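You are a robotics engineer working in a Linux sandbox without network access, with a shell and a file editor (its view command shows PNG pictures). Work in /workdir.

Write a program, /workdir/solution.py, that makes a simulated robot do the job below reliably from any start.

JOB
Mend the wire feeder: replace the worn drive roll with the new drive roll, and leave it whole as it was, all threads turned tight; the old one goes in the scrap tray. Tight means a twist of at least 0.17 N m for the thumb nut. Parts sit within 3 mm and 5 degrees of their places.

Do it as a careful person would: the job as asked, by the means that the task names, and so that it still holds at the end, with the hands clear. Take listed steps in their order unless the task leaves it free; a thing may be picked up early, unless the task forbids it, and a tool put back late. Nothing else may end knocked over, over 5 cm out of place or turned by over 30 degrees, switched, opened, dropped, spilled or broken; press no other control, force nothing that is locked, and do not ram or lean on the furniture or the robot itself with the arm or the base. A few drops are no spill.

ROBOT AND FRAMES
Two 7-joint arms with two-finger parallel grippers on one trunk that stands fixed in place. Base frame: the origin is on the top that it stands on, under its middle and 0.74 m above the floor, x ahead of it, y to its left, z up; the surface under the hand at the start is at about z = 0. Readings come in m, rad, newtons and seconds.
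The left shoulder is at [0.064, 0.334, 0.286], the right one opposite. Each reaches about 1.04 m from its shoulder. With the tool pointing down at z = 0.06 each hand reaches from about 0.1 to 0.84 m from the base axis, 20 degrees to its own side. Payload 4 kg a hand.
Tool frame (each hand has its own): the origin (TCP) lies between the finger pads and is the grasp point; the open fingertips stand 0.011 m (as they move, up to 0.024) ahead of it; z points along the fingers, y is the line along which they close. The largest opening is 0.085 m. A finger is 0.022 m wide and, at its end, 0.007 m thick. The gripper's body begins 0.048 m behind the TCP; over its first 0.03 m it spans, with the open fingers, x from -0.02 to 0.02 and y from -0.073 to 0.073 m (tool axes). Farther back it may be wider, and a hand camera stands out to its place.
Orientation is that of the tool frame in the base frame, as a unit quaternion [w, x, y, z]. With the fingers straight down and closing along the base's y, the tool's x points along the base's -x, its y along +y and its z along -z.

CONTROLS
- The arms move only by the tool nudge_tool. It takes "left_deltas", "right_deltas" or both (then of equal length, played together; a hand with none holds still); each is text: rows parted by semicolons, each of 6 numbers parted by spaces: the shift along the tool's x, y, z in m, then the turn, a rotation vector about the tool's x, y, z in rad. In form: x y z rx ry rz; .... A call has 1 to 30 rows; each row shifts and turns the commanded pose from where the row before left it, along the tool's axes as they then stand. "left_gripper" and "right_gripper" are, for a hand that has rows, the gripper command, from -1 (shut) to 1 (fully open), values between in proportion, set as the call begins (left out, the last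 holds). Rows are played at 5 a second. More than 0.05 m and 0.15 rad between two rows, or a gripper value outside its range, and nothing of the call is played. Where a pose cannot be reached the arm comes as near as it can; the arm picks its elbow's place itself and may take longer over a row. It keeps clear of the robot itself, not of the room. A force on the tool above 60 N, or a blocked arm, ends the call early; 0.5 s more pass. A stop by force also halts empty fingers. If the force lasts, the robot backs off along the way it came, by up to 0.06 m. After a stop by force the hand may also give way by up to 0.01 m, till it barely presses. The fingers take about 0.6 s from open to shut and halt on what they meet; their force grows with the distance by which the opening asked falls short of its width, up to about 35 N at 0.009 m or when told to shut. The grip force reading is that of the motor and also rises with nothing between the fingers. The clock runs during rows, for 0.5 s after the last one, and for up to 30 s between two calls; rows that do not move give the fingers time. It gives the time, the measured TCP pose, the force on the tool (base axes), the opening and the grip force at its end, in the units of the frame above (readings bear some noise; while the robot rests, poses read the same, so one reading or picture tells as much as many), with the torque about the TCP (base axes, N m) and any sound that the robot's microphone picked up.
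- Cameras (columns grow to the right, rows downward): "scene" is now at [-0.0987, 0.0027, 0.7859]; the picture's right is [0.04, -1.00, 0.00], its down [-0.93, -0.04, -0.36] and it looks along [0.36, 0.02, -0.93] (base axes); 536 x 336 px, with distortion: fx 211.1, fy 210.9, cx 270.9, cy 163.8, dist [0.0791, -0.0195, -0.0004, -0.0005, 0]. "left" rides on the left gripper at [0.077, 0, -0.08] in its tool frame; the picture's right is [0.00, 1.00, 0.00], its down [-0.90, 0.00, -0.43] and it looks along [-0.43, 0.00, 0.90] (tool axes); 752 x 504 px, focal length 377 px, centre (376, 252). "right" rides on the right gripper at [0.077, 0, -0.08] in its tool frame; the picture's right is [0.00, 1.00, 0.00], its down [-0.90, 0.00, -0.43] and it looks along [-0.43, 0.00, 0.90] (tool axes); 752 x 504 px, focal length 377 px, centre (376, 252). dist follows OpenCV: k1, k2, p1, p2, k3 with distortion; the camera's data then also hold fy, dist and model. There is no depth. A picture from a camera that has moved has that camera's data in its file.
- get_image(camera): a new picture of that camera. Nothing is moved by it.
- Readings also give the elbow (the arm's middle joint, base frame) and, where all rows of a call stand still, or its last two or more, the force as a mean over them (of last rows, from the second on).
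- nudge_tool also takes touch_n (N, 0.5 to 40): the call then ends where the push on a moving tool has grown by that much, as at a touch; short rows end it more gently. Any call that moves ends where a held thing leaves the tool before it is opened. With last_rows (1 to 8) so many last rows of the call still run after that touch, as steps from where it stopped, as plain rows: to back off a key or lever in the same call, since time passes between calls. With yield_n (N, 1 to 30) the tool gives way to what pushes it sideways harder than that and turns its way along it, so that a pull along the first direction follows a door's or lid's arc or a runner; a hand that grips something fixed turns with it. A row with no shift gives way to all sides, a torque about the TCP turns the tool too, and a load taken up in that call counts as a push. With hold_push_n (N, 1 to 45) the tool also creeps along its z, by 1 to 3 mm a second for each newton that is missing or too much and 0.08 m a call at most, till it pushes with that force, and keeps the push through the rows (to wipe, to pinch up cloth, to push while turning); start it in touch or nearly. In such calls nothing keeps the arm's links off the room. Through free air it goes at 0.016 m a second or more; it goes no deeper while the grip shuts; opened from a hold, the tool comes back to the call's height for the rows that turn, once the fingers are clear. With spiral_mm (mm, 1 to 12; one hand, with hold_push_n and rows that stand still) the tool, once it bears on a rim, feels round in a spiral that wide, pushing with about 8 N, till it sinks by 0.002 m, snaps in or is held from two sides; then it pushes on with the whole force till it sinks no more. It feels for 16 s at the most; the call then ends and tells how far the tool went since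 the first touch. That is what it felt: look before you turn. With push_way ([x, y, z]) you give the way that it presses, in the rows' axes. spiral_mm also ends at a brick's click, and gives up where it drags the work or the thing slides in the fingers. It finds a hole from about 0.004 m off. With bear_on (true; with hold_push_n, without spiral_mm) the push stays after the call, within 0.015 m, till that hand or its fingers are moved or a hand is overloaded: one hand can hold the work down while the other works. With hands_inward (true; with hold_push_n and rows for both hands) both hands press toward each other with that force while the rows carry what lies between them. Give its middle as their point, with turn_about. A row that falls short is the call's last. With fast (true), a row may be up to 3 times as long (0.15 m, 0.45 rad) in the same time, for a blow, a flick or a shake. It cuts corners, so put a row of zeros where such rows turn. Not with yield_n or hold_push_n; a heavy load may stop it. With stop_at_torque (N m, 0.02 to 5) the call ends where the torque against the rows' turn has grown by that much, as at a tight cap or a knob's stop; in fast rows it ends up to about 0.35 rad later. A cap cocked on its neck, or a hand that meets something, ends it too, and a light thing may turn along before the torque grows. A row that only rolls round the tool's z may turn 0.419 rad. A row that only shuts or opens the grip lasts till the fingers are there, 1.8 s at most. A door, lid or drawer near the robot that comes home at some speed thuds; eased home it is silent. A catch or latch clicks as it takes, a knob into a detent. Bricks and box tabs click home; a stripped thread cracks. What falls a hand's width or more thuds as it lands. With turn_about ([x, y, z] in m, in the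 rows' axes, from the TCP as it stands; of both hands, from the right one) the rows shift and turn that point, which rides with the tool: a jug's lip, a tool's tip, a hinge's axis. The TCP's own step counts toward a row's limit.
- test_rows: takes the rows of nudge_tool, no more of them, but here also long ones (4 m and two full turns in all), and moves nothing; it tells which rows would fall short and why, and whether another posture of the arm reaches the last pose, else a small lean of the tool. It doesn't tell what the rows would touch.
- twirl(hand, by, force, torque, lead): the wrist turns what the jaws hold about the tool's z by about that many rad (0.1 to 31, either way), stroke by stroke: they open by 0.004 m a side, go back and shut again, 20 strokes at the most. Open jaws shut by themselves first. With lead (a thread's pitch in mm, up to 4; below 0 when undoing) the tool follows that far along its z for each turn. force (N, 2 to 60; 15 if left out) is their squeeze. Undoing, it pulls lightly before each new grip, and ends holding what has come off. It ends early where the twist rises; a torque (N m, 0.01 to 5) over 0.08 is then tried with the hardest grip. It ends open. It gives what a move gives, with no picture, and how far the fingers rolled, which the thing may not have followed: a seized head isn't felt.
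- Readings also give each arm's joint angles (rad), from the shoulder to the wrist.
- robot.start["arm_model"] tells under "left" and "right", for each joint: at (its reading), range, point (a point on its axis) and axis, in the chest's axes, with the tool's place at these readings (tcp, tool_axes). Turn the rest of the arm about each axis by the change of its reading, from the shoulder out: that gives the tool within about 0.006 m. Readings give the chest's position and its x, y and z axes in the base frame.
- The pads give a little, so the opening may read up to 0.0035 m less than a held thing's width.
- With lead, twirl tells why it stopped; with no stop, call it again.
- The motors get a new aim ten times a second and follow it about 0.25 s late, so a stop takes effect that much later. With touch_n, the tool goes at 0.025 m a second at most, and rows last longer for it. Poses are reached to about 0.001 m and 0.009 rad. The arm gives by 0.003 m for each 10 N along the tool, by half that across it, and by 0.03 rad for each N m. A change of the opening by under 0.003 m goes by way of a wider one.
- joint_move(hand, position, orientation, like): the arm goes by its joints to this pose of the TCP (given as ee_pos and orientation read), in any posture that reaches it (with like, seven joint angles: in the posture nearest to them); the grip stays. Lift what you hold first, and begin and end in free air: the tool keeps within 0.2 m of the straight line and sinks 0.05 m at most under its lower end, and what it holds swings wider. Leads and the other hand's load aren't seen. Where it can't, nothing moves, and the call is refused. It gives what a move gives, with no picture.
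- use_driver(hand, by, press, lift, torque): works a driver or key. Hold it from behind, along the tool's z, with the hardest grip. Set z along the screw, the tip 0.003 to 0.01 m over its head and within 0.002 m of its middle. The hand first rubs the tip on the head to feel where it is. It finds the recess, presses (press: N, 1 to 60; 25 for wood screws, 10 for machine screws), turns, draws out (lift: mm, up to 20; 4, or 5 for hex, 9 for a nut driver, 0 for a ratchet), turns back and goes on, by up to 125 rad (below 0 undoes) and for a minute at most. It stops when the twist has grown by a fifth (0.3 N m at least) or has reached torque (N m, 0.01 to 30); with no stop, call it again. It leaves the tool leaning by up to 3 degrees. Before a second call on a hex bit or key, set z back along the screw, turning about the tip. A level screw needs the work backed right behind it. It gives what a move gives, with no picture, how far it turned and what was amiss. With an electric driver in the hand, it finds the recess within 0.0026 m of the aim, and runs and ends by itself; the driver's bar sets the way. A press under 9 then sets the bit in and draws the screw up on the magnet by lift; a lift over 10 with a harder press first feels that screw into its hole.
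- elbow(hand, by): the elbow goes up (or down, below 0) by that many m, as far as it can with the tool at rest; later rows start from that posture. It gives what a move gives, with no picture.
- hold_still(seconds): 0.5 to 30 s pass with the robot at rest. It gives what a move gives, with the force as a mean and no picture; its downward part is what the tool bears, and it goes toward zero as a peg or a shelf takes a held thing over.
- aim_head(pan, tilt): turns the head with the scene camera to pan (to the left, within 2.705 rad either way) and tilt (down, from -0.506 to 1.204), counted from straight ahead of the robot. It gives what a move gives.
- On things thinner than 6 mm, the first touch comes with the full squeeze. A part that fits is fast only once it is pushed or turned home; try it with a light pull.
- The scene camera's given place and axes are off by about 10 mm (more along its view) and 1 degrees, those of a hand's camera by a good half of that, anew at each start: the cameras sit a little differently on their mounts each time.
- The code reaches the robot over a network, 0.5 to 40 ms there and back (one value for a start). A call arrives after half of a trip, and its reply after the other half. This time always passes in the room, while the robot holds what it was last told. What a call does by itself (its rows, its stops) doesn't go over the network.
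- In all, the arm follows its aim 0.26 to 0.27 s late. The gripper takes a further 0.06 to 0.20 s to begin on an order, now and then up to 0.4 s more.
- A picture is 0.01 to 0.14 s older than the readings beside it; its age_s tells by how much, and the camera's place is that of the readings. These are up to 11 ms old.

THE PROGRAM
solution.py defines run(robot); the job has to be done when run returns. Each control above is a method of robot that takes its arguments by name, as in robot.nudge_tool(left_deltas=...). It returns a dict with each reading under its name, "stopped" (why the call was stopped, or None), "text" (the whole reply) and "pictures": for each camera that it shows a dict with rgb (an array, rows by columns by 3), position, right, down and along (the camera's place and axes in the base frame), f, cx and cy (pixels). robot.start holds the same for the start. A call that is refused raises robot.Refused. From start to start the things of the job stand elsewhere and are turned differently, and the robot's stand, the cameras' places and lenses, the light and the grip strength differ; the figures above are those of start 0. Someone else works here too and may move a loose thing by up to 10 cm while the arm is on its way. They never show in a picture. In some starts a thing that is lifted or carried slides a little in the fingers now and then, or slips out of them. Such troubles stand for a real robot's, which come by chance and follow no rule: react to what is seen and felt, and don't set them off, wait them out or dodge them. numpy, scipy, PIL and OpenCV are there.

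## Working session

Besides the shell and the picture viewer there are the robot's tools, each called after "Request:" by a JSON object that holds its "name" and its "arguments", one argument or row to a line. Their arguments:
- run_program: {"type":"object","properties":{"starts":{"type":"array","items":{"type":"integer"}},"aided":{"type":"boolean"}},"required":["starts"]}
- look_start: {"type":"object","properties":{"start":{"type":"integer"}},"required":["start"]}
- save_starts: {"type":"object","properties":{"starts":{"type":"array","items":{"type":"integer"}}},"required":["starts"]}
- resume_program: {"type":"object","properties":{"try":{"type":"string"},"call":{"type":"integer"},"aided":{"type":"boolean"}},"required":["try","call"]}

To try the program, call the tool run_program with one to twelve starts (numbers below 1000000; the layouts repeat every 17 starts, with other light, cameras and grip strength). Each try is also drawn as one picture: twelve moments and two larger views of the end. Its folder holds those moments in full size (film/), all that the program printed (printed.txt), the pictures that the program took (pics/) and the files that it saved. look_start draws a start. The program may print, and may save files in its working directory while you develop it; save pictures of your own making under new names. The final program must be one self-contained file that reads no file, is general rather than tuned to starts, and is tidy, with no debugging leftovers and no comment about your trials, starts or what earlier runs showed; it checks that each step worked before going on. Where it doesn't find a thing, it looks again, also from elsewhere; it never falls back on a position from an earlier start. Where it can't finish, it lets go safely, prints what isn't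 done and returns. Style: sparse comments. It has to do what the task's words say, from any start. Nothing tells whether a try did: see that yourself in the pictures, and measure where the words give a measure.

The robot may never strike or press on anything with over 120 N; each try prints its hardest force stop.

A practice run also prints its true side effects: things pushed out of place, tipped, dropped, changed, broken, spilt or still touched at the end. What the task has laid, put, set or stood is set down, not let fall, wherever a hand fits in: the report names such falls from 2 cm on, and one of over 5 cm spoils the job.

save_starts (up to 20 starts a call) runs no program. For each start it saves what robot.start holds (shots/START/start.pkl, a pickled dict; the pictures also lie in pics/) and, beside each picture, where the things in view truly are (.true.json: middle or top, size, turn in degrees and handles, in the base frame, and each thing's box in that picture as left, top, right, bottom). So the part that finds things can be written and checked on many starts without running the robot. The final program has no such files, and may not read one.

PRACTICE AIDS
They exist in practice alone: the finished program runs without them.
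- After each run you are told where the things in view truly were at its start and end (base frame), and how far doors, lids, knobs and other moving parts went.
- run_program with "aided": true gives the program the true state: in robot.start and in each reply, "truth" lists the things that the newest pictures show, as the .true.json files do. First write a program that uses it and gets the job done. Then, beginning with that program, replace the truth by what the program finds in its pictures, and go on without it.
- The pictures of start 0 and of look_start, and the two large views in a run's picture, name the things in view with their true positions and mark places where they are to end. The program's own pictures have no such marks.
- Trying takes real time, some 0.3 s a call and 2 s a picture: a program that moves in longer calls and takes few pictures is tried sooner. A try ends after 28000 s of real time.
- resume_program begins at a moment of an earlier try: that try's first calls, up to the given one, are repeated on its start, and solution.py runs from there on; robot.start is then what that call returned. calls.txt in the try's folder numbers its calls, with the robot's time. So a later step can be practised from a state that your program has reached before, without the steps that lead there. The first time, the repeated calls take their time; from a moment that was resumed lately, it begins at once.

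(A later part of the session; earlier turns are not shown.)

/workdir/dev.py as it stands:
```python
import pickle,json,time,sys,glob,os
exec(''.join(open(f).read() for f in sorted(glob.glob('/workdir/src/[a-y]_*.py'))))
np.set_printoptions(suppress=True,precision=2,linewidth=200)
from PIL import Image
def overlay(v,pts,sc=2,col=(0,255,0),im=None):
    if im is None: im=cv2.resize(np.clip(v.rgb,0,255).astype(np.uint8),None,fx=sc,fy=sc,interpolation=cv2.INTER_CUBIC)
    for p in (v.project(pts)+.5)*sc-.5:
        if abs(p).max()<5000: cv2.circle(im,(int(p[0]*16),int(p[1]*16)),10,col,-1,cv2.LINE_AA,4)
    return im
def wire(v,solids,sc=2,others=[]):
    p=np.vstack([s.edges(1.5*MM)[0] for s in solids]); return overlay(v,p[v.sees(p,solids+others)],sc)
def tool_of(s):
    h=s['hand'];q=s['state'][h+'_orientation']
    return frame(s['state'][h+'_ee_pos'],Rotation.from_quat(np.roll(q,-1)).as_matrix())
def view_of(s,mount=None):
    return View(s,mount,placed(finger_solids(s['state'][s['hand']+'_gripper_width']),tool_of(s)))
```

View /workdir/pics/a.png

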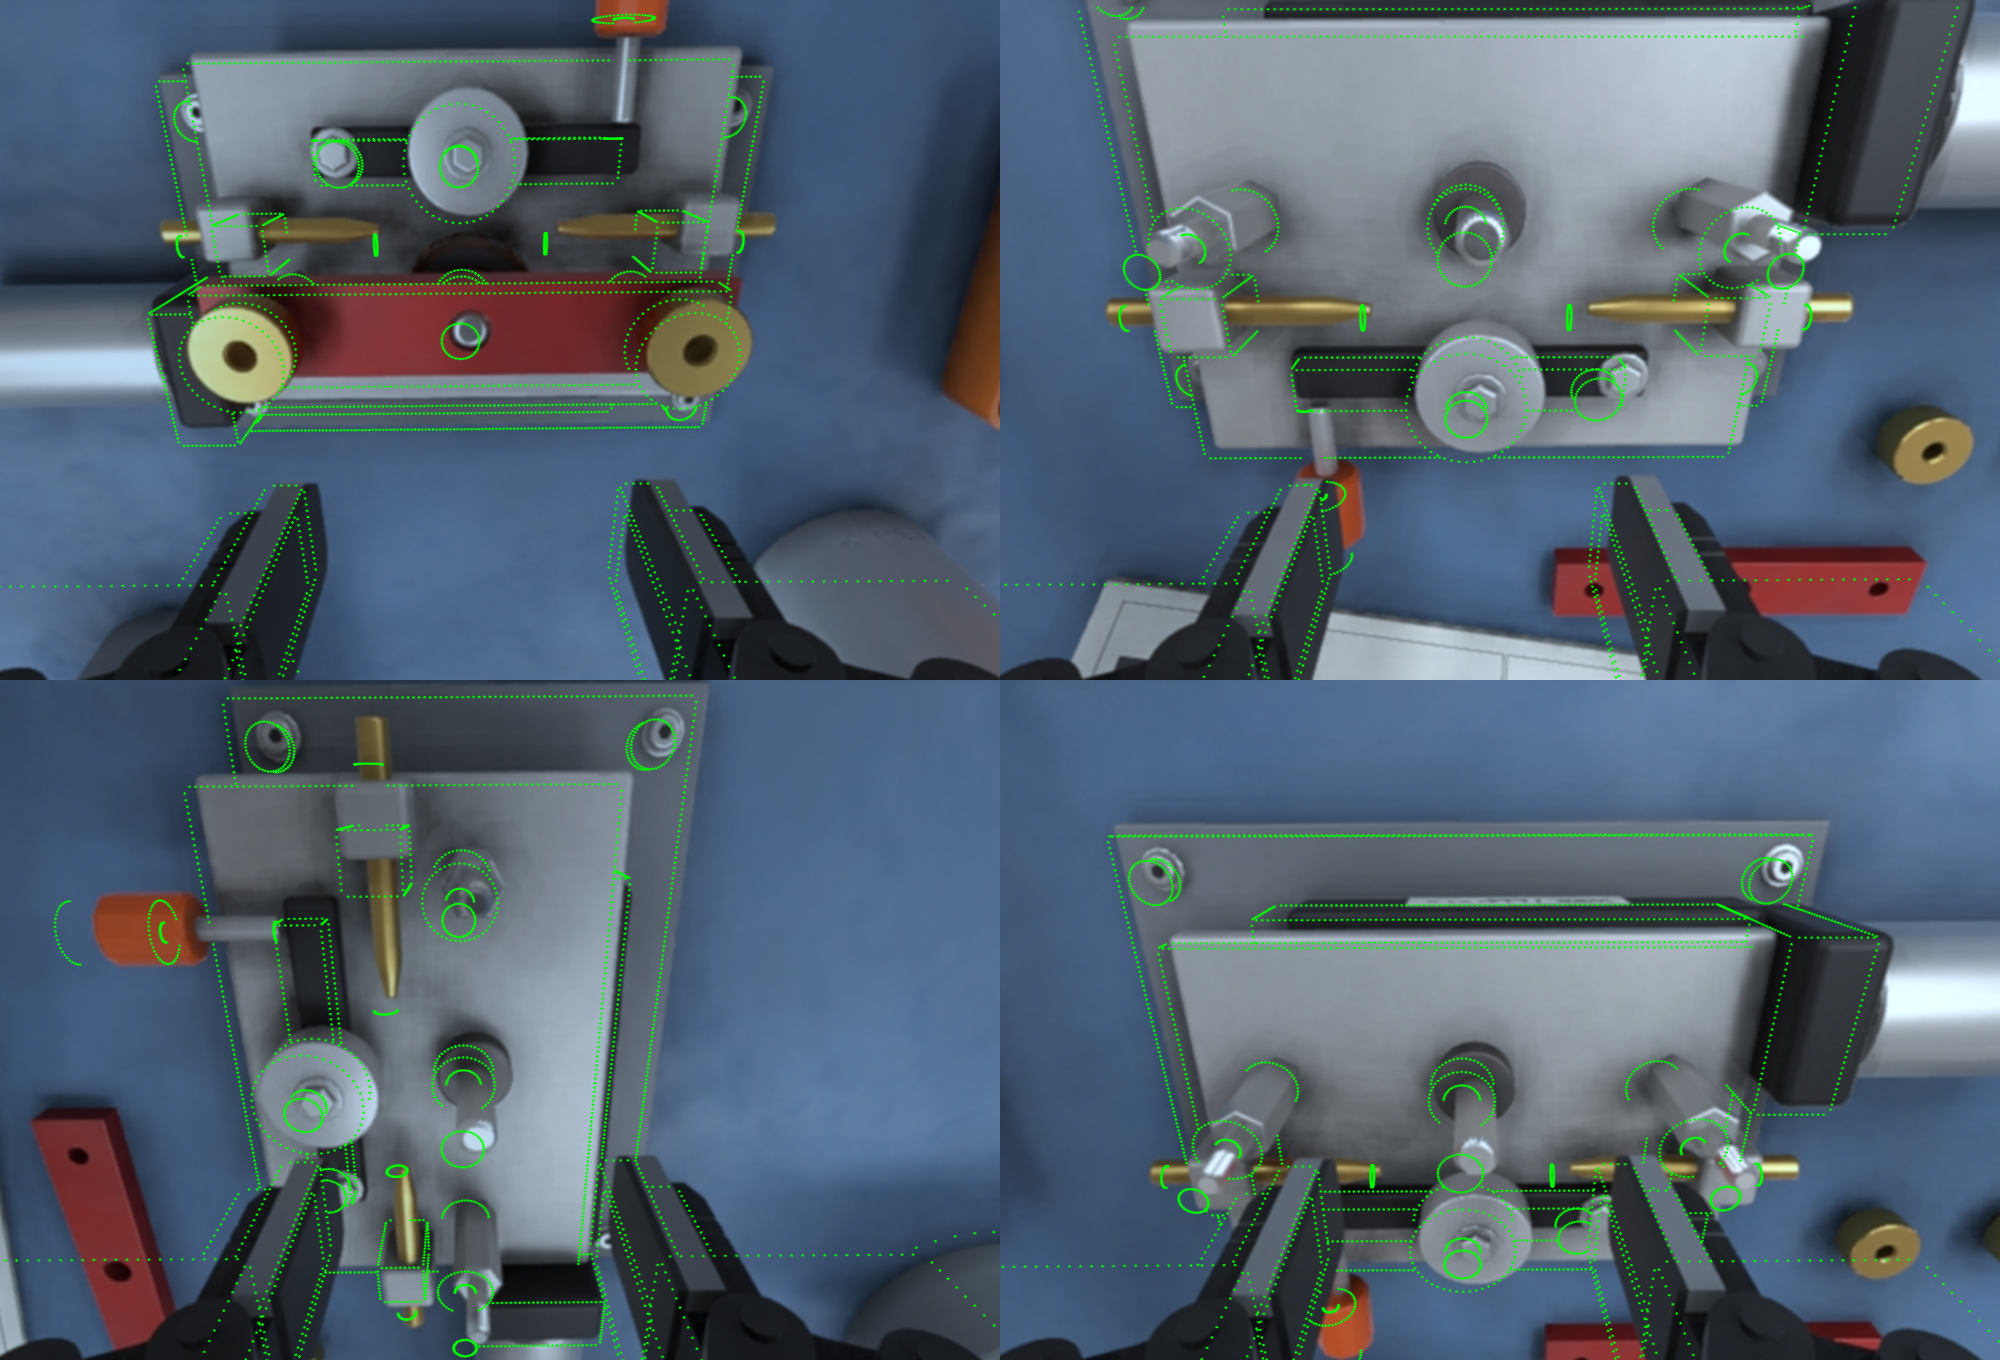

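```bash
cd /workdir && ls && ls -d runs/* | tail -20 && wc -l src/* dev.py t_*.py lib0.py e.py && nproc && free -g
```

```text
col.py
cond.py
dev.py
dump.py
e.py
lib0.py
mont.py
pics
runs
shots
sm.py
solution.py
src
start0
t_cal.py
t_scene.py
tri.py
runs/002_start0
runs/003_start0
runs/004_start0
runs/005_start0
runs/006_start0
runs/007_start0
runs/007_start15
runs/009_start0
  197 src/a_geometry.py
   90 src/b_models.py
  249 src/c_vision.py
   16 dev.py
   15 t_cal.py
   16 t_scene.py
   59 lib0.py
   16 e.py
  658 total
2
               total        used        free      shared  buff/cache   available
Mem:               3           0           3           0           0           3
Swap:              0           0           0
```

```bash
cd /workdir && cat src/a_geometry.py src/b_models.py
```

```text
"""Replace the drive roll of a wire feeder, working from camera pictures and touch."""

from itertools import product

import cv2
import numpy as np
from scipy import ndimage
from scipy.optimize import least_squares
from scipy.spatial.transform import Rotation

MM = 0.001
X, Y, Z = np.eye(3)
norm = np.linalg.norm


class Stuck(Exception):
    """A step cannot be done."""


class Slipped(Exception):
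    """The held part has left the fingers."""


# ---------------------------------------------------------------- geometry

def turn(vector):
    return Rotation.from_rotvec(vector).as_matrix()


def turn_vector(matrix):
    return Rotation.from_matrix(matrix).as_rotvec()


def frame(position=(0, 0, 0), axes=None):
    pose = np.eye(4)
    pose[:3, 3] = position
    if axes is not None:
        pose[:3, :3] = axes
    return pose


def flat(x, y, yaw, z=0.0):
    return frame((x, y, z), turn(Z * yaw))


def apply(pose, points):
    return np.asarray(points) @ pose[:3, :3].T + pose[:3, 3]


def inverse(pose):
    return frame(-pose[:3, :3].T @ pose[:3, 3], pose[:3, :3].T)


def raised(pose, by):
    return frame(Z * by) @ pose


def unit(vector):
    return vector / np.maximum(norm(vector, axis=-1, keepdims=True), 1e-12)


def wrap(angle):
    return (angle + np.pi) % (2 * np.pi) - np.pi


def yaw_of(pose):
    return np.arctan2(pose[1, 0], pose[0, 0])


def tilt_of(pose):
    return np.arccos(np.clip(pose[2, 2], -1, 1))


def swing(start, end):
    """Shortest turn vector from one direction to another."""
    axis = np.cross(start, end)
    return unit(axis) * np.arctan2(norm(axis), start @ end)


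def grid(*axes):
    return np.stack(np.meshgrid(*axes, indexing="ij"), -1).reshape(-1, len(axes))


def circle(radius, z, count=48, x=0.0):
    angle = np.arange(count) * 2 * np.pi / count
    out = np.c_[np.cos(angle), np.sin(angle), np.zeros(count)]
    return out * radius + (x, 0, z), np.cross(Z, out)


class Solid:
    """A box, or a cylinder about its own z, given by its pose and half sizes."""

    def __init__(self, pose, half, is_round=False, colour=None):
        self.pose, self.half = pose, np.asarray(half, float)
        self.is_round, self.colour = is_round, colour

    def moved(self, pose, grown=0.0):
        return Solid(pose @ self.pose, self.half + grown, self.is_round, self.colour)

    def local(self, points):
        return (points - self.pose[:3, 3]) @ self.pose[:3, :3]

    def distance(self, points):
        p = self.local(points)
        gap = np.abs(p) - self.half
        if self.is_round:
            gap = np.c_[np.hypot(p[:, 0], p[:, 1]) - self.half[0], gap[:, 2]]
        return norm(np.maximum(gap, 0), axis=1) + np.minimum(gap.max(1), 0)

    def hit(self, eye, rays):
        """Distance along each ray to the surface; infinite where it misses."""
        o, d = self.local(eye), rays @ self.pose[:3, :3] + 1e-12
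        near, far = -np.inf, np.inf
        for i in (2,) if self.is_round else (0, 1, 2):
            middle, span = -o[..., i] / d[..., i], self.half[i] / np.abs(d[..., i])
            near, far = np.maximum(near, middle - span), np.minimum(far, middle + span)
        if self.is_round:
            a = d[..., 0] ** 2 + d[..., 1] ** 2
            b = o[..., 0] * d[..., 0] + o[..., 1] * d[..., 1]
            root = b * b - a * (o[..., 0] ** 2 + o[..., 1] ** 2 - self.half[0] ** 2)
            span = np.sqrt(np.maximum(root, 0))
            near, far = np.maximum(near, (-b - span) / a), np.minimum(far, (span - b) / a)
        return np.where((near < far) & (near > 0), near, np.inf)

    def surface(self, step):
        p = grid(*(np.linspace(-1, 1, int(np.ceil(2 * h / step)) + 1) for h in self.half))
        p = p[np.abs(p).max(1) > 0.999]
        if self.is_round:
            p[:, :2] = unit(p[:, :2]) * np.abs(p[:, :2]).max(1, keepdims=True)
        return apply(self.pose, p * self.half)

    def edges(self, step=3 * MM):
        """Points on the sharp edges and the edges' directions there."""
        if self.is_round:
            lines = [circle(self.half[0], side * self.half[2]) for side in (-1, 1)]
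        else:
            lines = []
            for i, h in enumerate(self.half):
                along = np.linspace(-h, h, int(2 * h / step) + 2)[1:-1]
                points = grid(*(along if j == i else (-k, k) for j, k in enumerate(self.half)))
                lines.append((points, np.tile(np.eye(3)[i], (len(points), 1))))
        points, ways = map(np.vstack, zip(*lines))
        return apply(self.pose, points), ways @ self.pose[:3, :3].T


def box(xs, ys, zs, colour=None):
    ends = np.array([xs, ys, zs]) * MM
    return Solid(frame(ends.mean(1)), np.ptp(ends, axis=1) / 2, colour=colour)


def rod(start, end, radius, colour=None):
    start, end = np.array(start) * MM, np.array(end) * MM
    pose = frame((start + end) / 2, turn(swing(Z, unit(end - start))))
    return Solid(pose, (radius * MM, radius * MM, norm(end - start) / 2), True, colour)


def post(x, y, zs, radius, colour=None):
    return rod((x, y, zs[0]), (x, y, zs[1]), radius, colour)


def placed(solids, pose, grown=0.0):
    return [solid.moved(pose, grown) for solid in solids]


def depth(solids, eye, rays):
    nearest = np.full(rays.shape[:-1], np.inf)
    for solid in solids:
        nearest = np.minimum(nearest, solid.hit(eye, rays))
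    return nearest


def clearance(points, solids, enough=0.08):
    """Least distance of the points from the solids, counted up to `enough`."""
    low, high = points.min(0), points.max(0)
    least = enough
    for solid in solids:
        reach = np.abs(solid.pose[:3, :3]) @ solid.half + max(least, 0)
        middle = solid.pose[:3, 3]
        if (middle - reach < high).all() and (middle + reach > low).all():
            least = min(least, solid.distance(points).min())
    return least


def anneal(score, spread, rounds=12, count=120):
    """Maximise a batched score of an offset vector by sampling ever more narrowly."""
    rng = np.random.default_rng(0)
    spread = np.asarray(spread, float)
    best, shape = np.zeros(len(spread)), np.eye(len(spread))
    for _ in range(rounds):
        trials = np.vstack([best, rng.multivariate_normal(best, shape, count)])
        scores = score(trials * spread)
        order = np.argsort(-scores)
        elite = trials[order[:count // 6]] - best
        best, shape = trials[order[0]], 0.3 * shape + 0.7 * elite.T @ elite / len(elite)
    return best * spread, scores[order[0]]


# ---------------------------------------------------------------- shapes (mm)

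# The feeder's frame: origin on the bench under the shaft, x along the bridge, y toward the idler.
BASE_PLATE = box((-100, 100), (-65, 65), (0, 4))
TOP_PLATE = box((-78, 78), (-40, 68), (27, 33))
IDLER = post(0, 42, (42, 54), 15)
KNOB = rod((44, 77, 40), (44, 100, 40), 8, "orange")
MOTOR = rod((-190, -22, 25), (-96, -22, 25), 21)
PINS = [post(0, 0, (42, 76.5), 5), post(-55, 0, (66.5, 86), 3), post(55, 0, (66.5, 86), 3)]
FEEDER = [
    BASE_PLATE, TOP_PLATE, IDLER, KNOB, MOTOR, *PINS,
    box((-76, 55), (-46, 20), (4, 27)),
    box((-96, -76), (-46, 0), (2, 50)),
    box((-42, 46), (36, 48), (33, 42)),
    rod((44, 48, 40), (44, 77, 40), 2.5),
    post(0, 0, (33, 42), 9), post(0, 42, (54, 59), 5), post(-34, 42, (42, 48), 6),
    *(post(x, y, (4, 9), 6) for x, y in product((-88, 88), (-53, 53))),
    *(post(55 * s, 0, (33, 66.5), 8) for s in (-1, 1)),
    *(box((55 * s, 69 * s), (13, 27), (33, 56)) for s in (-1, 1)),
    *(rod((25 * s, 20, 48), (82 * s, 20, 48), 3, "brass") for s in (-1, 1)),
]
TRAY_FLOOR = 4 * MM
TRAY = [
    box((-70, 70), (-55, 55), (0, 4), "orange"),
    *(box((66 * s, 70 * s), (-55, 55), (0, 30), "orange") for s in (-1, 1)),
    *(box((-70, 70), (51 * s, 55 * s), (0, 30), "orange") for s in (-1, 1)),
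]
# The leaflet's frame lies in the middle of its lower front edge; the sheet leans back along y.
SHEET = frame(axes=turn(X * 1.10))
LEAFLET = [box((-210, 210), (0, 297), (-4, 0)).moved(SHEET),
           box((-210, 210), (70, 135), (0, 135)), box((-210, 210), (130, 195), (0, 260))]
ROBOT = [post(0, 0, (0, 120), 60), rod((-30, 0, 0), (-100, 0, 800), 40)]


class Shape:
    """A loose part. Its frame lies in the middle of the band where it is gripped, z up."""

    def __init__(self, solids, holes, ring=None):
        self.solids, self.colour = solids, solids[0].colour
        self.is_round = solids[0].is_round
        self.holes = np.array(holes) * MM
        self.ring = ring and np.array(ring) * MM
        self.width, self.band = 2 * solids[0].half[1], solids[0].half[2]
        self.points = np.vstack([solid.surface(4 * MM) for solid in solids])
        self.foot = -self.points[:, 2].min()
        self.radius = norm(self.points, axis=1).max()
        self.reversible = len(solids) == 1
        marks = list(self.holes) + [(0, r * MM) for r in ring or ()]
        lines = [solid.edges() for solid in solids]
        lines += [circle(r, z, 24 if r < 8 * MM else 48, x)
                  for x, r in marks for z in (self.band, -self.foot)]
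        self.edges = tuple(map(np.vstack, zip(*lines)))

    def coloured(self, points):
        """Whether the surface has the part's telling colour at these points."""
        if self.ring is None:
            return np.ones(points.shape[:-1], bool)
        radius = np.hypot(points[..., 0], points[..., 1])
        on_ring = (radius > self.ring[0]) & (radius < self.ring[1])
        return on_ring if self.colour == "blue" else ~on_ring


NUT = Shape([post(0, 0, (-5.75, 5.75), 12.4, "brass"), post(0, 0, (-10.75, -5.75), 7.2, "brass")],
            [(0, 4)])
BRIDGE = Shape([box((-70, 70), (-13, 13), (-5, 5), "red")], [(-55, 3.8), (0, 5.5), (55, 3.8)])
COLLAR = Shape([post(0, 0, (-6, 6), 11, "brass")], [(0, 6)])
NEW_ROLL = Shape([post(0, 0, (-6, 6), 20, "blue")], [(0, 6)], ring=(13, 17.5))
WORN_ROLL = Shape([post(0, 0, (-6, 6), 20, "rust")], [(0, 6)], ring=(13, 17.5))


def finger_length(opening):
    """How far the fingertips stand ahead of the TCP."""
    return np.interp(opening / MM, (0, 25, 40, 50, 60, 72, 85),
                     (23.9, 23.8, 22.5, 21.0, 18.9, 15.6, 11.0)) * MM


def finger_solids(opening):
    half, tip = opening / 2 / MM, finger_length(opening) / MM
    sizes = ((11, 0, 7, 0, 38), (9, 0, 13.5, 6, 45), (20, 0, 35, 37, 62), (20, -5, 46, 60, 95))
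    return [box((-x, x), (s * (half + inner), s * (half + outer)), (tip - back, tip - front))
            for x, inner, outer, front, back in sizes for s in (-1, 1)]


WRIST = 0.309
HAND_BODY = np.vstack([solid.surface(20 * MM) for solid in (
    box((-38, 38), (-64, 64), (-142, -75)),
    box((35, 98), (-25, 25), (-110, -72)),
    post(0, 0, (-350, -142), 48))])
```

```bash
cd /workdir && cat src/c_vision.py dev.py t_cal.py t_scene.py
```

```text
# ---------------------------------------------------------------- vision

class View:
    """One picture: its camera, its colour classes and what of the hand is in front of it."""

    def __init__(self, picture, mount=None, fingers=()):
        axes = np.c_[picture["right"], picture["down"], picture["along"]]
        self.given = frame(picture["position"], turn(turn_vector(axes)))
        self.mount = np.eye(4) if mount is None else mount
        self.fingers = list(fingers)
        self.focal = np.array([picture["f"], picture.get("fy", picture["f"])])
        self.centre = np.array([picture["cx"], picture["cy"]]) - 0.5
        self.bend = np.asarray(picture.get("dist", (0, 0)))[:2]
        self.rgb = cv2.GaussianBlur(picture["rgb"].astype(np.float32), (0, 0), 0.7)
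        self.masks = self.classify()

    def classify(self):
        """Colour classes, with the blue mat as the reference for cast and brightness."""
        blue = np.log((self.rgb[..., 2] + 6) / (self.rgb[..., 0] + 6))
        lit = self.rgb[..., 2] > 45
        mode = np.percentile(blue[lit], 92)
        for _ in range(10):
            mat = lit & (np.abs(blue - mode) < 0.08)
            mode = np.median(blue[mat])
        self.rgb *= np.float32((70, 95, 128)) / np.median(self.rgb[mat], axis=0)
        r, g, b = np.moveaxis(self.rgb + 6, -1, 0)
        warm, yellow = np.log(r / g), np.log(g / b)
        return {
            "mat": (np.abs(warm + yellow + 0.6) < 0.21) & (np.abs(warm - yellow) < 0.15) & (b > 45),
            "paper": (r > 115) & (warm + yellow > -0.36),
            "blue": (yellow < -0.44) & (warm + yellow < -0.8) & (b > 50),
            "red": (warm > 0.25) & (yellow < 0.25 * warm - 0.05) & (r > 40),
            "brass": (yellow > 0.12) & (warm < 0.55 * yellow) & (g > 25),
            "orange": (warm > 0.25) & (yellow > 0.22) & (warm > 0.55 * yellow) & (r > 70),
            "rust": (warm > 0.09) & (warm < 0.45) & (yellow > 0.2 * warm) & (yellow < 1.2 * warm)
                    & (yellow < 0.33) & (r < 150),
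        }

    @property
    def pose(self):
        return self.given @ self.mount

    @property
    def eye(self):
        return self.pose[:3, 3]

    def stretch(self, xy):
        r2 = (xy ** 2).sum(-1, keepdims=True).clip(0, 3)
        return 1 + self.bend[0] * r2 + self.bend[1] * r2 ** 2

    def project(self, points, pose=None):
        p = apply(inverse(self.pose if pose is None else pose), points)
        xy = p[..., :2] / np.maximum(p[..., 2:], 1e-3)
        return xy * self.stretch(xy) * self.focal + self.centre

    def rays(self, pixels):
        xy = bent = (np.asarray(pixels) - self.centre) / self.focal
        for _ in range(6):
            xy = bent / self.stretch(xy)
        return unit(np.concatenate([xy, np.ones_like(xy[..., :1])], -1)) @ self.pose[:3, :3].T

    def on_level(self, pixels, z):
        rays = self.rays(pixels)
        return self.eye + rays * (z - self.eye[2]) / np.minimum(rays[..., 2:], -1e-3)

    def scale(self, point):
        """Pixels per metre at a point."""
        return self.focal[0] / max(apply(inverse(self.pose), point)[2], 0.02)

    def inside(self, pixels, margin=0):
        size = np.array(self.rgb.shape[1::-1])
        return ((pixels >= margin) & (pixels <= size - 1 - margin)).all(-1)

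    def shows(self, colour, points, outside=0.5):
        pixels = np.moveaxis(self.project(points)[..., ::-1], -1, 0)
        return ndimage.map_coordinates(np.float32(self.masks[colour]), pixels, order=1, cval=outside)

    def sees(self, points, solids, slack=0.7 * MM):
        way = points - self.eye
        nearest = depth(solids + self.fingers, self.eye, unit(way))
        return self.inside(self.project(points), 3) & (nearest > norm(way, axis=-1) - slack)

    def blobs(self, colour, explained=(), least=6):
        """Pixel lists of the patches of one colour that none of the given solids covers."""
        mask = self.masks[colour].copy()
        pixels = np.argwhere(mask)
        covered = np.isfinite(depth(explained, self.eye, self.rays(pixels[:, ::-1])))
        mask[tuple(pixels[covered].T)] = False
        labels, _ = ndimage.label(ndimage.binary_dilation(mask, iterations=2))
        labels *= mask
        sizes = np.bincount(labels.ravel())
        return [np.argwhere(labels == i)[:, ::-1] for i in np.argsort(-sizes)[:20]
                if i and sizes[i] >= least]

    def match_edges(self, points, ways, reach):
        """For model edge points: normals in the picture, matched pixels, and which were found."""
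        pixels = self.project(points)
        normals = unit(self.project(points + ways * 1e-4) - pixels)[:, ::-1] * (1, -1)
        steps = np.arange(-reach - 1, reach + 1.01, 0.25)
        probes = np.float32(pixels[:, None] + normals[:, None] * steps[:, None])
        strips = cv2.remap(self.rgb, probes[..., 0], probes[..., 1], cv2.INTER_CUBIC,
                           borderMode=cv2.BORDER_REPLICATE)
        slope = ndimage.gaussian_filter1d(strips, 2, axis=1, order=1, mode="nearest") * 4
        grey = slope.mean(2, keepdims=True)
        strength = norm(slope - 0.5 * grey, axis=2)
        peaks = (strength == ndimage.maximum_filter1d(strength, 5, axis=1)) & (np.abs(steps) < reach)
        merit = peaks * (strength > 2.5) * np.sqrt(strength) * np.exp(-(steps / reach) ** 2)
        best = merit.argmax(1)
        return normals, pixels + normals * steps[best, None], merit.max(1) > 0


def spread_flat(places, points):
    """The points at each of many (x, y, yaw) places."""
    x, y, yaw = places.T[:, :, None]
    c, s = np.cos(yaw), np.sin(yaw)
    u, v, z = points.T
    return np.stack([x + c * u - s * v, y + s * u + c * v, z + 0 * x], -1)


def match_pattern(view, pattern, starts, spread):
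    """Best place on the bench for a pattern of (colour, weight, points), and its score of 0 to 1."""
    def score(places):
        total = 0
        for colour, weight, points in pattern:
            share = view.shows(colour, spread_flat(places, points)).mean(1)
            total = total + (weight * share if weight > 0 else -weight * (1 - share))
        return total / sum(abs(weight) for _, weight, _ in pattern)

    if not len(starts):
        return None, 0.0
    starts = np.array(starts)
    results = []
    for start in starts[np.argsort(-score(starts))[:6]]:
        offset, value = anneal(lambda d: score(start + d), spread, 10, 90)
        results.append((flat(*(start + offset)), value))
    return max(results, key=lambda result: result[1])


def patch(xs, ys, z, counts=(9, 5)):
    return grid(np.linspace(*xs, counts[0]), np.linspace(*ys, counts[1]), [z]) * MM


def outline(x, y, z):
    return np.vstack([patch((-x, x), (-y, y), z, (12, 2)), patch((-x, x), (-y, y), z, (2, 10))])


def spot_feeder(view):
    pattern = [
        ("red", 3, np.vstack([patch((12 * s, 36 * s), (-9, 9), 76, (5, 4)) for s in (-1, 1)])),
        ("red", -1, patch((-40, 40), (-26, 26), 72, (9, 2))),
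        ("brass", 2, np.vstack([circle(8 * MM, 92 * MM, 10, x * MM)[0] for x in (-55, 55)])),
        ("orange", 1, patch((41, 47), (82, 95), 44, (2, 3))),
        ("mat", -1, outline(90, 56, 4)),
        ("mat", -1, patch((-180, -105), (-32, -12), 35)),
        ("mat", 2, np.vstack([patch((-90, 110), (-90, -90), 0, (12, 1)),
                              patch((125, 150), (-60, 60), 0, (2, 6))])),
    ]
    starts = [(*view.on_level(blob.mean(0), 0.075)[:2], yaw)
              for blob in view.blobs("red") for yaw in np.arange(0, 2 * np.pi, 0.1)]
    return match_pattern(view, pattern, starts, (0.008, 0.008, 0.08))


def spot_tray(view):
    pattern = [("orange", 1, patch((-55, 55), (-40, 40), 15)), ("orange", 1, outline(63, 48, 28)),
               ("orange", -1, outline(82, 67, 20)), ("mat", -2, outline(66, 51, 28))]
    starts = [(*view.on_level(blob.mean(0), 0.015)[:2], yaw)
              for blob in view.blobs("orange", least=40) for yaw in np.arange(0, np.pi, 0.15)]
    return match_pattern(view, pattern, starts, (0.015, 0.015, 0.1))


def spot_leaflet(view, feeder):
    rim = np.vstack([patch((-200, 200), (6, 6), 0, (20, 1)), patch((-203, 203), (6, 140), 0, (2, 8))])
    around = np.vstack([patch((-200, 200), (-10, -10), 0, (20, 1)),
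                        apply(SHEET, patch((-222, 222), (0, 60), 0, (2, 6)))])
    face = apply(SHEET, patch((-200, 200), (10, 285), 0, (9, 7)))
    pattern = [("paper", 1, face), ("mat", -1, face), ("paper", 1, apply(SHEET, rim)),
               ("mat", 1.5, around)]
    span = np.arange(-0.5, 0.5, 0.02)
    starts = grid(span, span, np.arange(-0.9, 0.91, 0.15)) + (*feeder[:2, 3], yaw_of(feeder))
    return match_pattern(view, pattern, starts, (0.015, 0.015, 0.08))


def spot_specks(view, solids):
    """Places of small, contrasty things on the mat, the likeliest first."""
    grey = np.log(view.rgb[..., 0] + 20)
    detail = cv2.GaussianBlur(np.abs(grey - ndimage.median_filter(grey, 13)), (0, 0), 2.0)
    share = cv2.GaussianBlur(np.float32(view.masks["mat"] | view.masks["blue"]), (0, 0), 6.0)
    detail *= np.clip((share - 0.3) / 0.4, 0, 1)
    peaks = np.argwhere((detail == ndimage.maximum_filter(detail, 7)) & (detail > 0.04))
    peaks = peaks[np.argsort(-detail[tuple(peaks.T)])]
    points = view.on_level(peaks[:, ::-1], 0.01)
    return points[view.sees(points, solids) & (norm(points, axis=1) < 0.9) & (points[:, 0] > -0.1)]


def nudged(offset):
    return frame(offset[:3], turn(offset[3:]))


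def fit_edges(views, model, spread, reaches):
    """Fit an offset vector so that the model's edges meet those in the pictures.

    model(offset, view) gives the camera's pose and the thing's pose, edges and hiding solids.
    Returns the offset and the share of the visible edge points that agree with it.
    """
    spread = np.asarray(spread, float)
    scaled = np.zeros(len(spread))

    def misses(trial):
        gaps = []
        for view, points, normals, found in matches:
            camera, pose = model(trial * spread, view)[:2]
            gaps.append(((view.project(apply(pose, points), camera) - found) * normals).sum(1))
        return np.concatenate(gaps)

    for reach in reaches:
        matches, count = [], 0
        for view in views:
            camera, pose, (points, ways), own, others = model(scaled * spread, view)
            seen_at = view.pose @ inverse(camera) @ pose
            shown = view.sees(apply(seen_at, points), placed(own, seen_at) + others)
            if shown.any():
                normals, found, ok = view.match_edges(apply(seen_at, points[shown]),
                                                      ways[shown] @ seen_at[:3, :3].T, reach)
                matches.append((view, points[shown][ok], normals[ok], found[ok]))
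                count += shown.sum()
        if count < 12:
            return scaled * spread, 0.0
        for _ in range(4):
            weights = 1 / np.sqrt(1 + (misses(scaled) / (0.25 * reach)) ** 2)
            scaled = least_squares(lambda x: np.r_[0.5 * weights * misses(x), x], scaled,
                                   method="lm", max_nfev=60).x
    return scaled * spread, (np.abs(misses(scaled)) < 1.2).sum() / count


def calibrate(views, feeder, fitted, feeder_known):
    """Fit the camera's mount, and the feeder's place unless known, to several pictures of it."""
    solids = FEEDER + [solid for shape, seat in fitted for solid in placed(shape.solids, seat)]
    lines = [solid.edges(5 * MM) for solid in (BASE_PLATE, TOP_PLATE, IDLER)]
    lines += [(apply(seat, shape.edges[0]), shape.edges[1]) for shape, seat in fitted]
    edges = tuple(map(np.vstack, zip(*lines)))

    def model(offset, view):
        return view.given @ nudged(offset[:6]), feeder @ flat(*offset[6:]), edges, solids, []

    spread = np.r_[[0.004] * 3, [0.008] * 3, np.array([0.01, 0.01, 0.05]) * (not feeder_known)]
    offset, agreement = fit_edges(views, model, spread, (20, 14, 10, 7, 5, 3, 3, 2))
    return nudged(offset[:6]), feeder @ flat(*offset[6:]), agreement


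import pickle,json,time,sys,glob,os
exec(''.join(open(f).read() for f in sorted(glob.glob('/workdir/src/[a-y]_*.py'))))
np.set_printoptions(suppress=True,precision=2,linewidth=200)
from PIL import Image
def overlay(v,pts,sc=2,col=(0,255,0),im=None):
    if im is None: im=cv2.resize(np.clip(v.rgb,0,255).astype(np.uint8),None,fx=sc,fy=sc,interpolation=cv2.INTER_CUBIC)
    for p in (v.project(pts)+.5)*sc-.5:
        if abs(p).max()<5000: cv2.circle(im,(int(p[0]*16),int(p[1]*16)),10,col,-1,cv2.LINE_AA,4)
    return im
def wire(v,solids,sc=2,others=[]):
    p=np.vstack([s.edges(1.5*MM)[0] for s in solids]); return overlay(v,p[v.sees(p,solids+others)],sc)
def tool_of(s):
    h=s['hand'];q=s['state'][h+'_orientation']
    return frame(s['state'][h+'_ee_pos'],Rotation.from_quat(np.roll(q,-1)).as_matrix())
def view_of(s,mount=None):
    return View(s,mount,placed(finger_solids(s['state'][s['hand']+'_gripper_width']),tool_of(s)))
from dev import *
fitted=[(BRIDGE,frame((0,0,.0715))),(NUT,frame((.055,0,.08725))),(NUT,frame((-.055,0,.08725)))]
for r,true in (('007_start0',flat(.22,-.15,-np.pi/2)),('007_start15',flat(.26163,-.09192,-np.pi/4))):
    S=pickle.load(open(f'runs/{r}/shots.pkl','rb'))
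    C=np.array([np.r_[(c:=inverse(tool_of(s))@frame(s['position'],turn(turn_vector(np.c_[s['right'],s['down'],s['along']]))))[:3,3],turn_vector(c[:3,:3])] for s in S])*1e3
    print(C.mean(0),C.std(0),np.abs(C-C.mean(0)).max(0))
    mount=np.eye(4);V=[view_of(s,mount) for s in S[:5]]
    f,sc=spot_feeder(V[1]);print(sc,(inverse(true)@f)[:3,3]*1e3)
    t=time.time();m,f,ag=calibrate(V[1:],f,fitted,False);mount[:]=m
    print(time.time()-t,ag,m[:3,3]*1e3,turn_vector(m[:3,:3])*1e3,'feeder err',(inverse(true)@f)[:3,3]*1e3,yaw_of(inverse(true)@f)*1e3)
    pickle.dump((m,true),open(f'runs/{r}/mount.pkl','wb'))
    if r=='007_start0':
        sol=placed(FEEDER,true);whole=sol+[x for sh,se in fitted for x in placed(sh.solids,true@se)]
        ims=[wire(view_of(S[i],mount),s+view_of(S[i]).fingers+ROBOT,1.6)[:680,130:1130] for i,s in ((4,whole),(35,sol),(36,sol),(33,sol))]
        Image.fromarray(np.vstack([np.hstack(ims[:2]),np.hstack(ims[2:])])).save('pics/a.png')
import pickle,json,time,sys
exec(''.join(open('src/'+f).read() for f in ('a_geometry.py','b_models.py','c_vision.py')))
np.set_printoptions(suppress=True,precision=0,linewidth=200)
from PIL import Image
ims=[]
for s in range(37):
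    st=pickle.load(open(f'shots/{s}/start.pkl','rb')); v=View(st['pictures']['scene'])
    T={t['name']:t for t in json.load(open(f'shots/{s}/pics/000_scene.true.json'))['things']}
    t0=time.time();f,a=spot_feeder(v);t,b=spot_tray(v);l,c=spot_leaflet(v,f)
    def e(p,n,off=0,m=360): return '%s %4.0f'%((apply(p,[0,off,0])[:2]-T[n]['centre'][:2])*1e3,(np.degrees(yaw_of(p))-T[n]['yaw']+m/2)%m-m/2)
    print(s,'F %.2f'%a,e(f,'bearing bridge'),'T %.2f'%b,e(t,'scrap tray',m=180),'L %.2f'%c,e(l,'leaflet',0.0965),T['new drive roll']['centre'][:2] if s>16 and s<21 else '')
    o=np.zeros(v.rgb.shape,np.uint8)
    for k,col in dict(paper=(160,160,160),mat=(40,70,110),rust=(110,60,30),blue=(0,255,255),red=(255,0,0),brass=(255,255,0),orange=(255,128,0)).items(): o[v.masks[k]]=col
    ims.append(o)
Image.fromarray(np.vstack([np.hstack([ims[i] for i in r]) for r in ((0,6,8),(13,14,16))])).save('pics/a.png')
print(time.time()-t0)
```

```bash
cd /workdir && cat lib0.py e.py sm.py mont.py
```

```text
import numpy as np, pickle, time
from scipy.spatial.transform import Rotation as Rot
np.set_printoptions(suppress=True,linewidth=200)
def down(yaw):
    c,s=np.cos(yaw),np.sin(yaw)
    return np.array([[c,s,0],[s,-c,0],[0,0,-1.]])
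SHOTS=[];SEEN=[]
class A:
    def __init__(s,robot,hand):
        s.cmd=None; s.r=robot; s.h=hand; s.last=robot.start
        if hand+'_ee_pos' not in s.last: s.last=robot.hold_still(seconds=0.5)
    def pose(s):
        q=s.last[s.h+'_orientation']
        return np.array(s.last[s.h+'_ee_pos']), Rot.from_quat([q[1],q[2],q[3],q[0]]).as_matrix()
    def rep(s,tag,r=None):
        if r is not None: s.last=r
        r=s.last;h=s.h
        ex={k:v for k,v in r.items() if not k.startswith(('left_','right_','chest','head','truth','pictures','text','clock','left joints','right joints','stopped in')) and v is not None}
        if 'stopped' in ex: ex['stopped']=ex['stopped'].replace('the force on the tool changed by as much as was asked; the commanded pose now lies on the row\'s line, as far along as the tool got','touch')
        p,R=s.pose()
        print('%.1f'%r['clock'],tag,'p',r[h+'_ee_pos'],'yaw %.3f'%np.arctan2(R[1,0],R[0,0]),'F',r[h+'_wrist_force'],'M',r[h+'_moment'],'w',r[h+'_gripper_width'],r[h+'_grip_force'],'q',np.round(r[h+'_joint angles'],2),ex)
    def move(s,p,R=None,step=0.04,w=None,extra=0,turn=0.14,**kw):
        p0,R0=s.cmd if s.cmd else s.pose(); p=np.array(p,float)
        if R is None: R=s.R
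        s.R=R
        rv=Rot.from_matrix(R0.T@R).as_rotvec()
        n=int(max(1,np.ceil(np.linalg.norm(p-p0)/step),np.ceil(np.linalg.norm(rv)/turn)))
        rows=[];Rc=R0
        for i in range(n):
            rows.append(np.r_[Rc.T@(p-p0)/n,rv/n]); Rc=Rc@Rot.from_rotvec(rv/n).as_matrix()
        rows+=[np.zeros(6)]*extra
        a={s.h+'_deltas':'; '.join(' '.join('%.6f'%x for x in r) for r in rows)}
        if w is not None: a[s.h+'_gripper']=w/0.0425-1
        s.last=s.r.nudge_tool(**a,**kw)
        p1,R1=s.pose()
        s.cmd=(p,R)
        if s.last['stopped']:
            d=p-p0; s.cmd=(p0+d*(d@(p1-p0))/max(d@d,1e-12),R if np.linalg.norm(rv)<0.02 else R1)
        if any('reach' in k for k in s.last) or 'hold_push_n' in kw: s.cmd=None
        s.rep('move err %s'%np.round((p1-p)*1e3,1))
    def still(s,n=1,w=None,**kw):
        a={s.h+'_deltas':';'.join(['0 0 0 0 0 0']*n)}
        if w is not None: a[s.h+'_gripper']=w/0.0425-1
        s.rep('still',s.r.nudge_tool(**a,**kw))
        if kw: s.cmd=None
    def settle(s,p):
        s.move(p)
        for k in range(2):
            m=s.pose()[0]
            if np.linalg.norm(m-p)<0.0006: break
            s.cmd=(np.array(p)+0.7*(m-p),s.R); s.move(p)
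    def pic(s,tag=''):
        r=s.r.get_image(camera=s.h)
        d=dict(r['pictures'][s.h]); d['tag']=tag; d['hand']=s.h; d['truth']=r.get('truth'); d['state']={k:v for k,v in s.last.items() if k.startswith(s.h+'_')}
        SHOTS.append(d); pickle.dump(SHOTS,open('shots.pkl','wb'))
        return r
def tr(r,*names):
    for t in r.get('truth') or []:
        if any(n in t['name'] for n in names) and (t['name'],t['centre'],t['yaw']) not in SEEN[-12:]: SEEN.append((t['name'],t['centre'],t['yaw'])); print('    T',t['name'],t['centre'],t['yaw'],t['tilt'],t['foot_top_z'])
def run(robot):
    a=A(robot,'left'); b=A(robot,'right')
    Z=lambda p,z:np.array([p[0],p[1],z])
    a.move(Z(a.pose()[0],0.2),down(-np.pi/2))
    a.rep('elbow',robot.elbow(hand='left',by=0.3)); print(a.last['text'][-200:]); a.cmd=None
    b.move([0.3,-0.55,0.35],down(np.pi))
    b.move([0.3,-0.36,0.25],Rot.from_rotvec([1.1,0,0]).as_matrix()@down(np.pi))
    b.move([0.33,-0.33,0.22],Rot.from_rotvec([1.3,0,0]).as_matrix()@down(np.pi))
    for name,p,w,z in (('nut',[0.3,0.001],0.04,0.0255),('collar',[0.3,0.12],0.04,0.0255),('roll',[0.325,0.197],0.056,0.024),('bridge',[0.365,-0.05],0.042,0.0255)):
        a.move(Z(p,0.16),down(-np.pi/2),w=w); a.settle(Z(p,0.05)); a.move(Z(p,z),step=0.004,touch_n=4); a.still(1,w=0); a.move(Z(p,0.16))
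        a.move([0.27,-0.25,0.22]); b.last=a.last; tr(b.pic(name),name)
        a.move([0.27,-0.25,0.22],Rot.from_rotvec([-1.1,0,0]).as_matrix()@down(-np.pi/2)); b.pic(name)
        a.move(Z(p,0.16),down(-np.pi/2)); a.move(Z(p,0.04)); a.move(Z(p,0.02),step=0.003,touch_n=3); a.still(1,w=w); a.move(Z(p,0.16))
    print(robot.test_rows(left_deltas='0 0 -0.1 0 0 0')['text'])
    a.rep('elbow',robot.elbow(hand='left',by=0.3))
    r=robot.aim_head(pan=0.5,tilt=1.2); print(list(r['pictures']))
import pickle,sys
from PIL import Image,ImageDraw
cols=int(sys.argv[1]);sc=float(sys.argv[2]);crop=eval(sys.argv[3]);ims=[]
for a in sys.argv[4:]:
    r,ids=a.split(':');S=pickle.load(open(f'runs/{r}/shots.pkl','rb'))
    for i in ids.split(','):
        im=Image.fromarray(S[int(i)]['rgb'])
        if crop: im=im.crop(crop)
        im=im.resize((int(im.width*sc),int(im.height*sc)),Image.LANCZOS);ImageDraw.Draw(im).text((3,3),r+' '+i,fill=(255,255,0));ims.append(im)
w,h=ims[0].size;W=Image.new('RGB',(w*cols,h*((len(ims)+cols-1)//cols)))
for k,i in enumerate(ims):W.paste(i,(w*(k%cols),h*(k//cols)))
W.save('pics/a.png')
import sys
from PIL import Image
out=sys.argv[1]; cols=int(sys.argv[2]); sc=float(sys.argv[3]); fs=sys.argv[4:]
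ims=[Image.open(f).convert('RGB') for f in fs]
w=int(max(i.width for i in ims)*sc); h=int(max(i.height for i in ims)*sc)
W=Image.new('RGB',(w*cols,h*((len(ims)+cols-1)//cols)))
from PIL import ImageDraw
for k,i in enumerate(ims):
    i=i.resize((int(i.width*sc),int(i.height*sc)),Image.LANCZOS); ImageDraw.Draw(i).text((3,3),fs[k][-40:],fill=(255,255,0))
    W.paste(i,(w*(k%cols),h*(k//cols)))
W.save(out)
```

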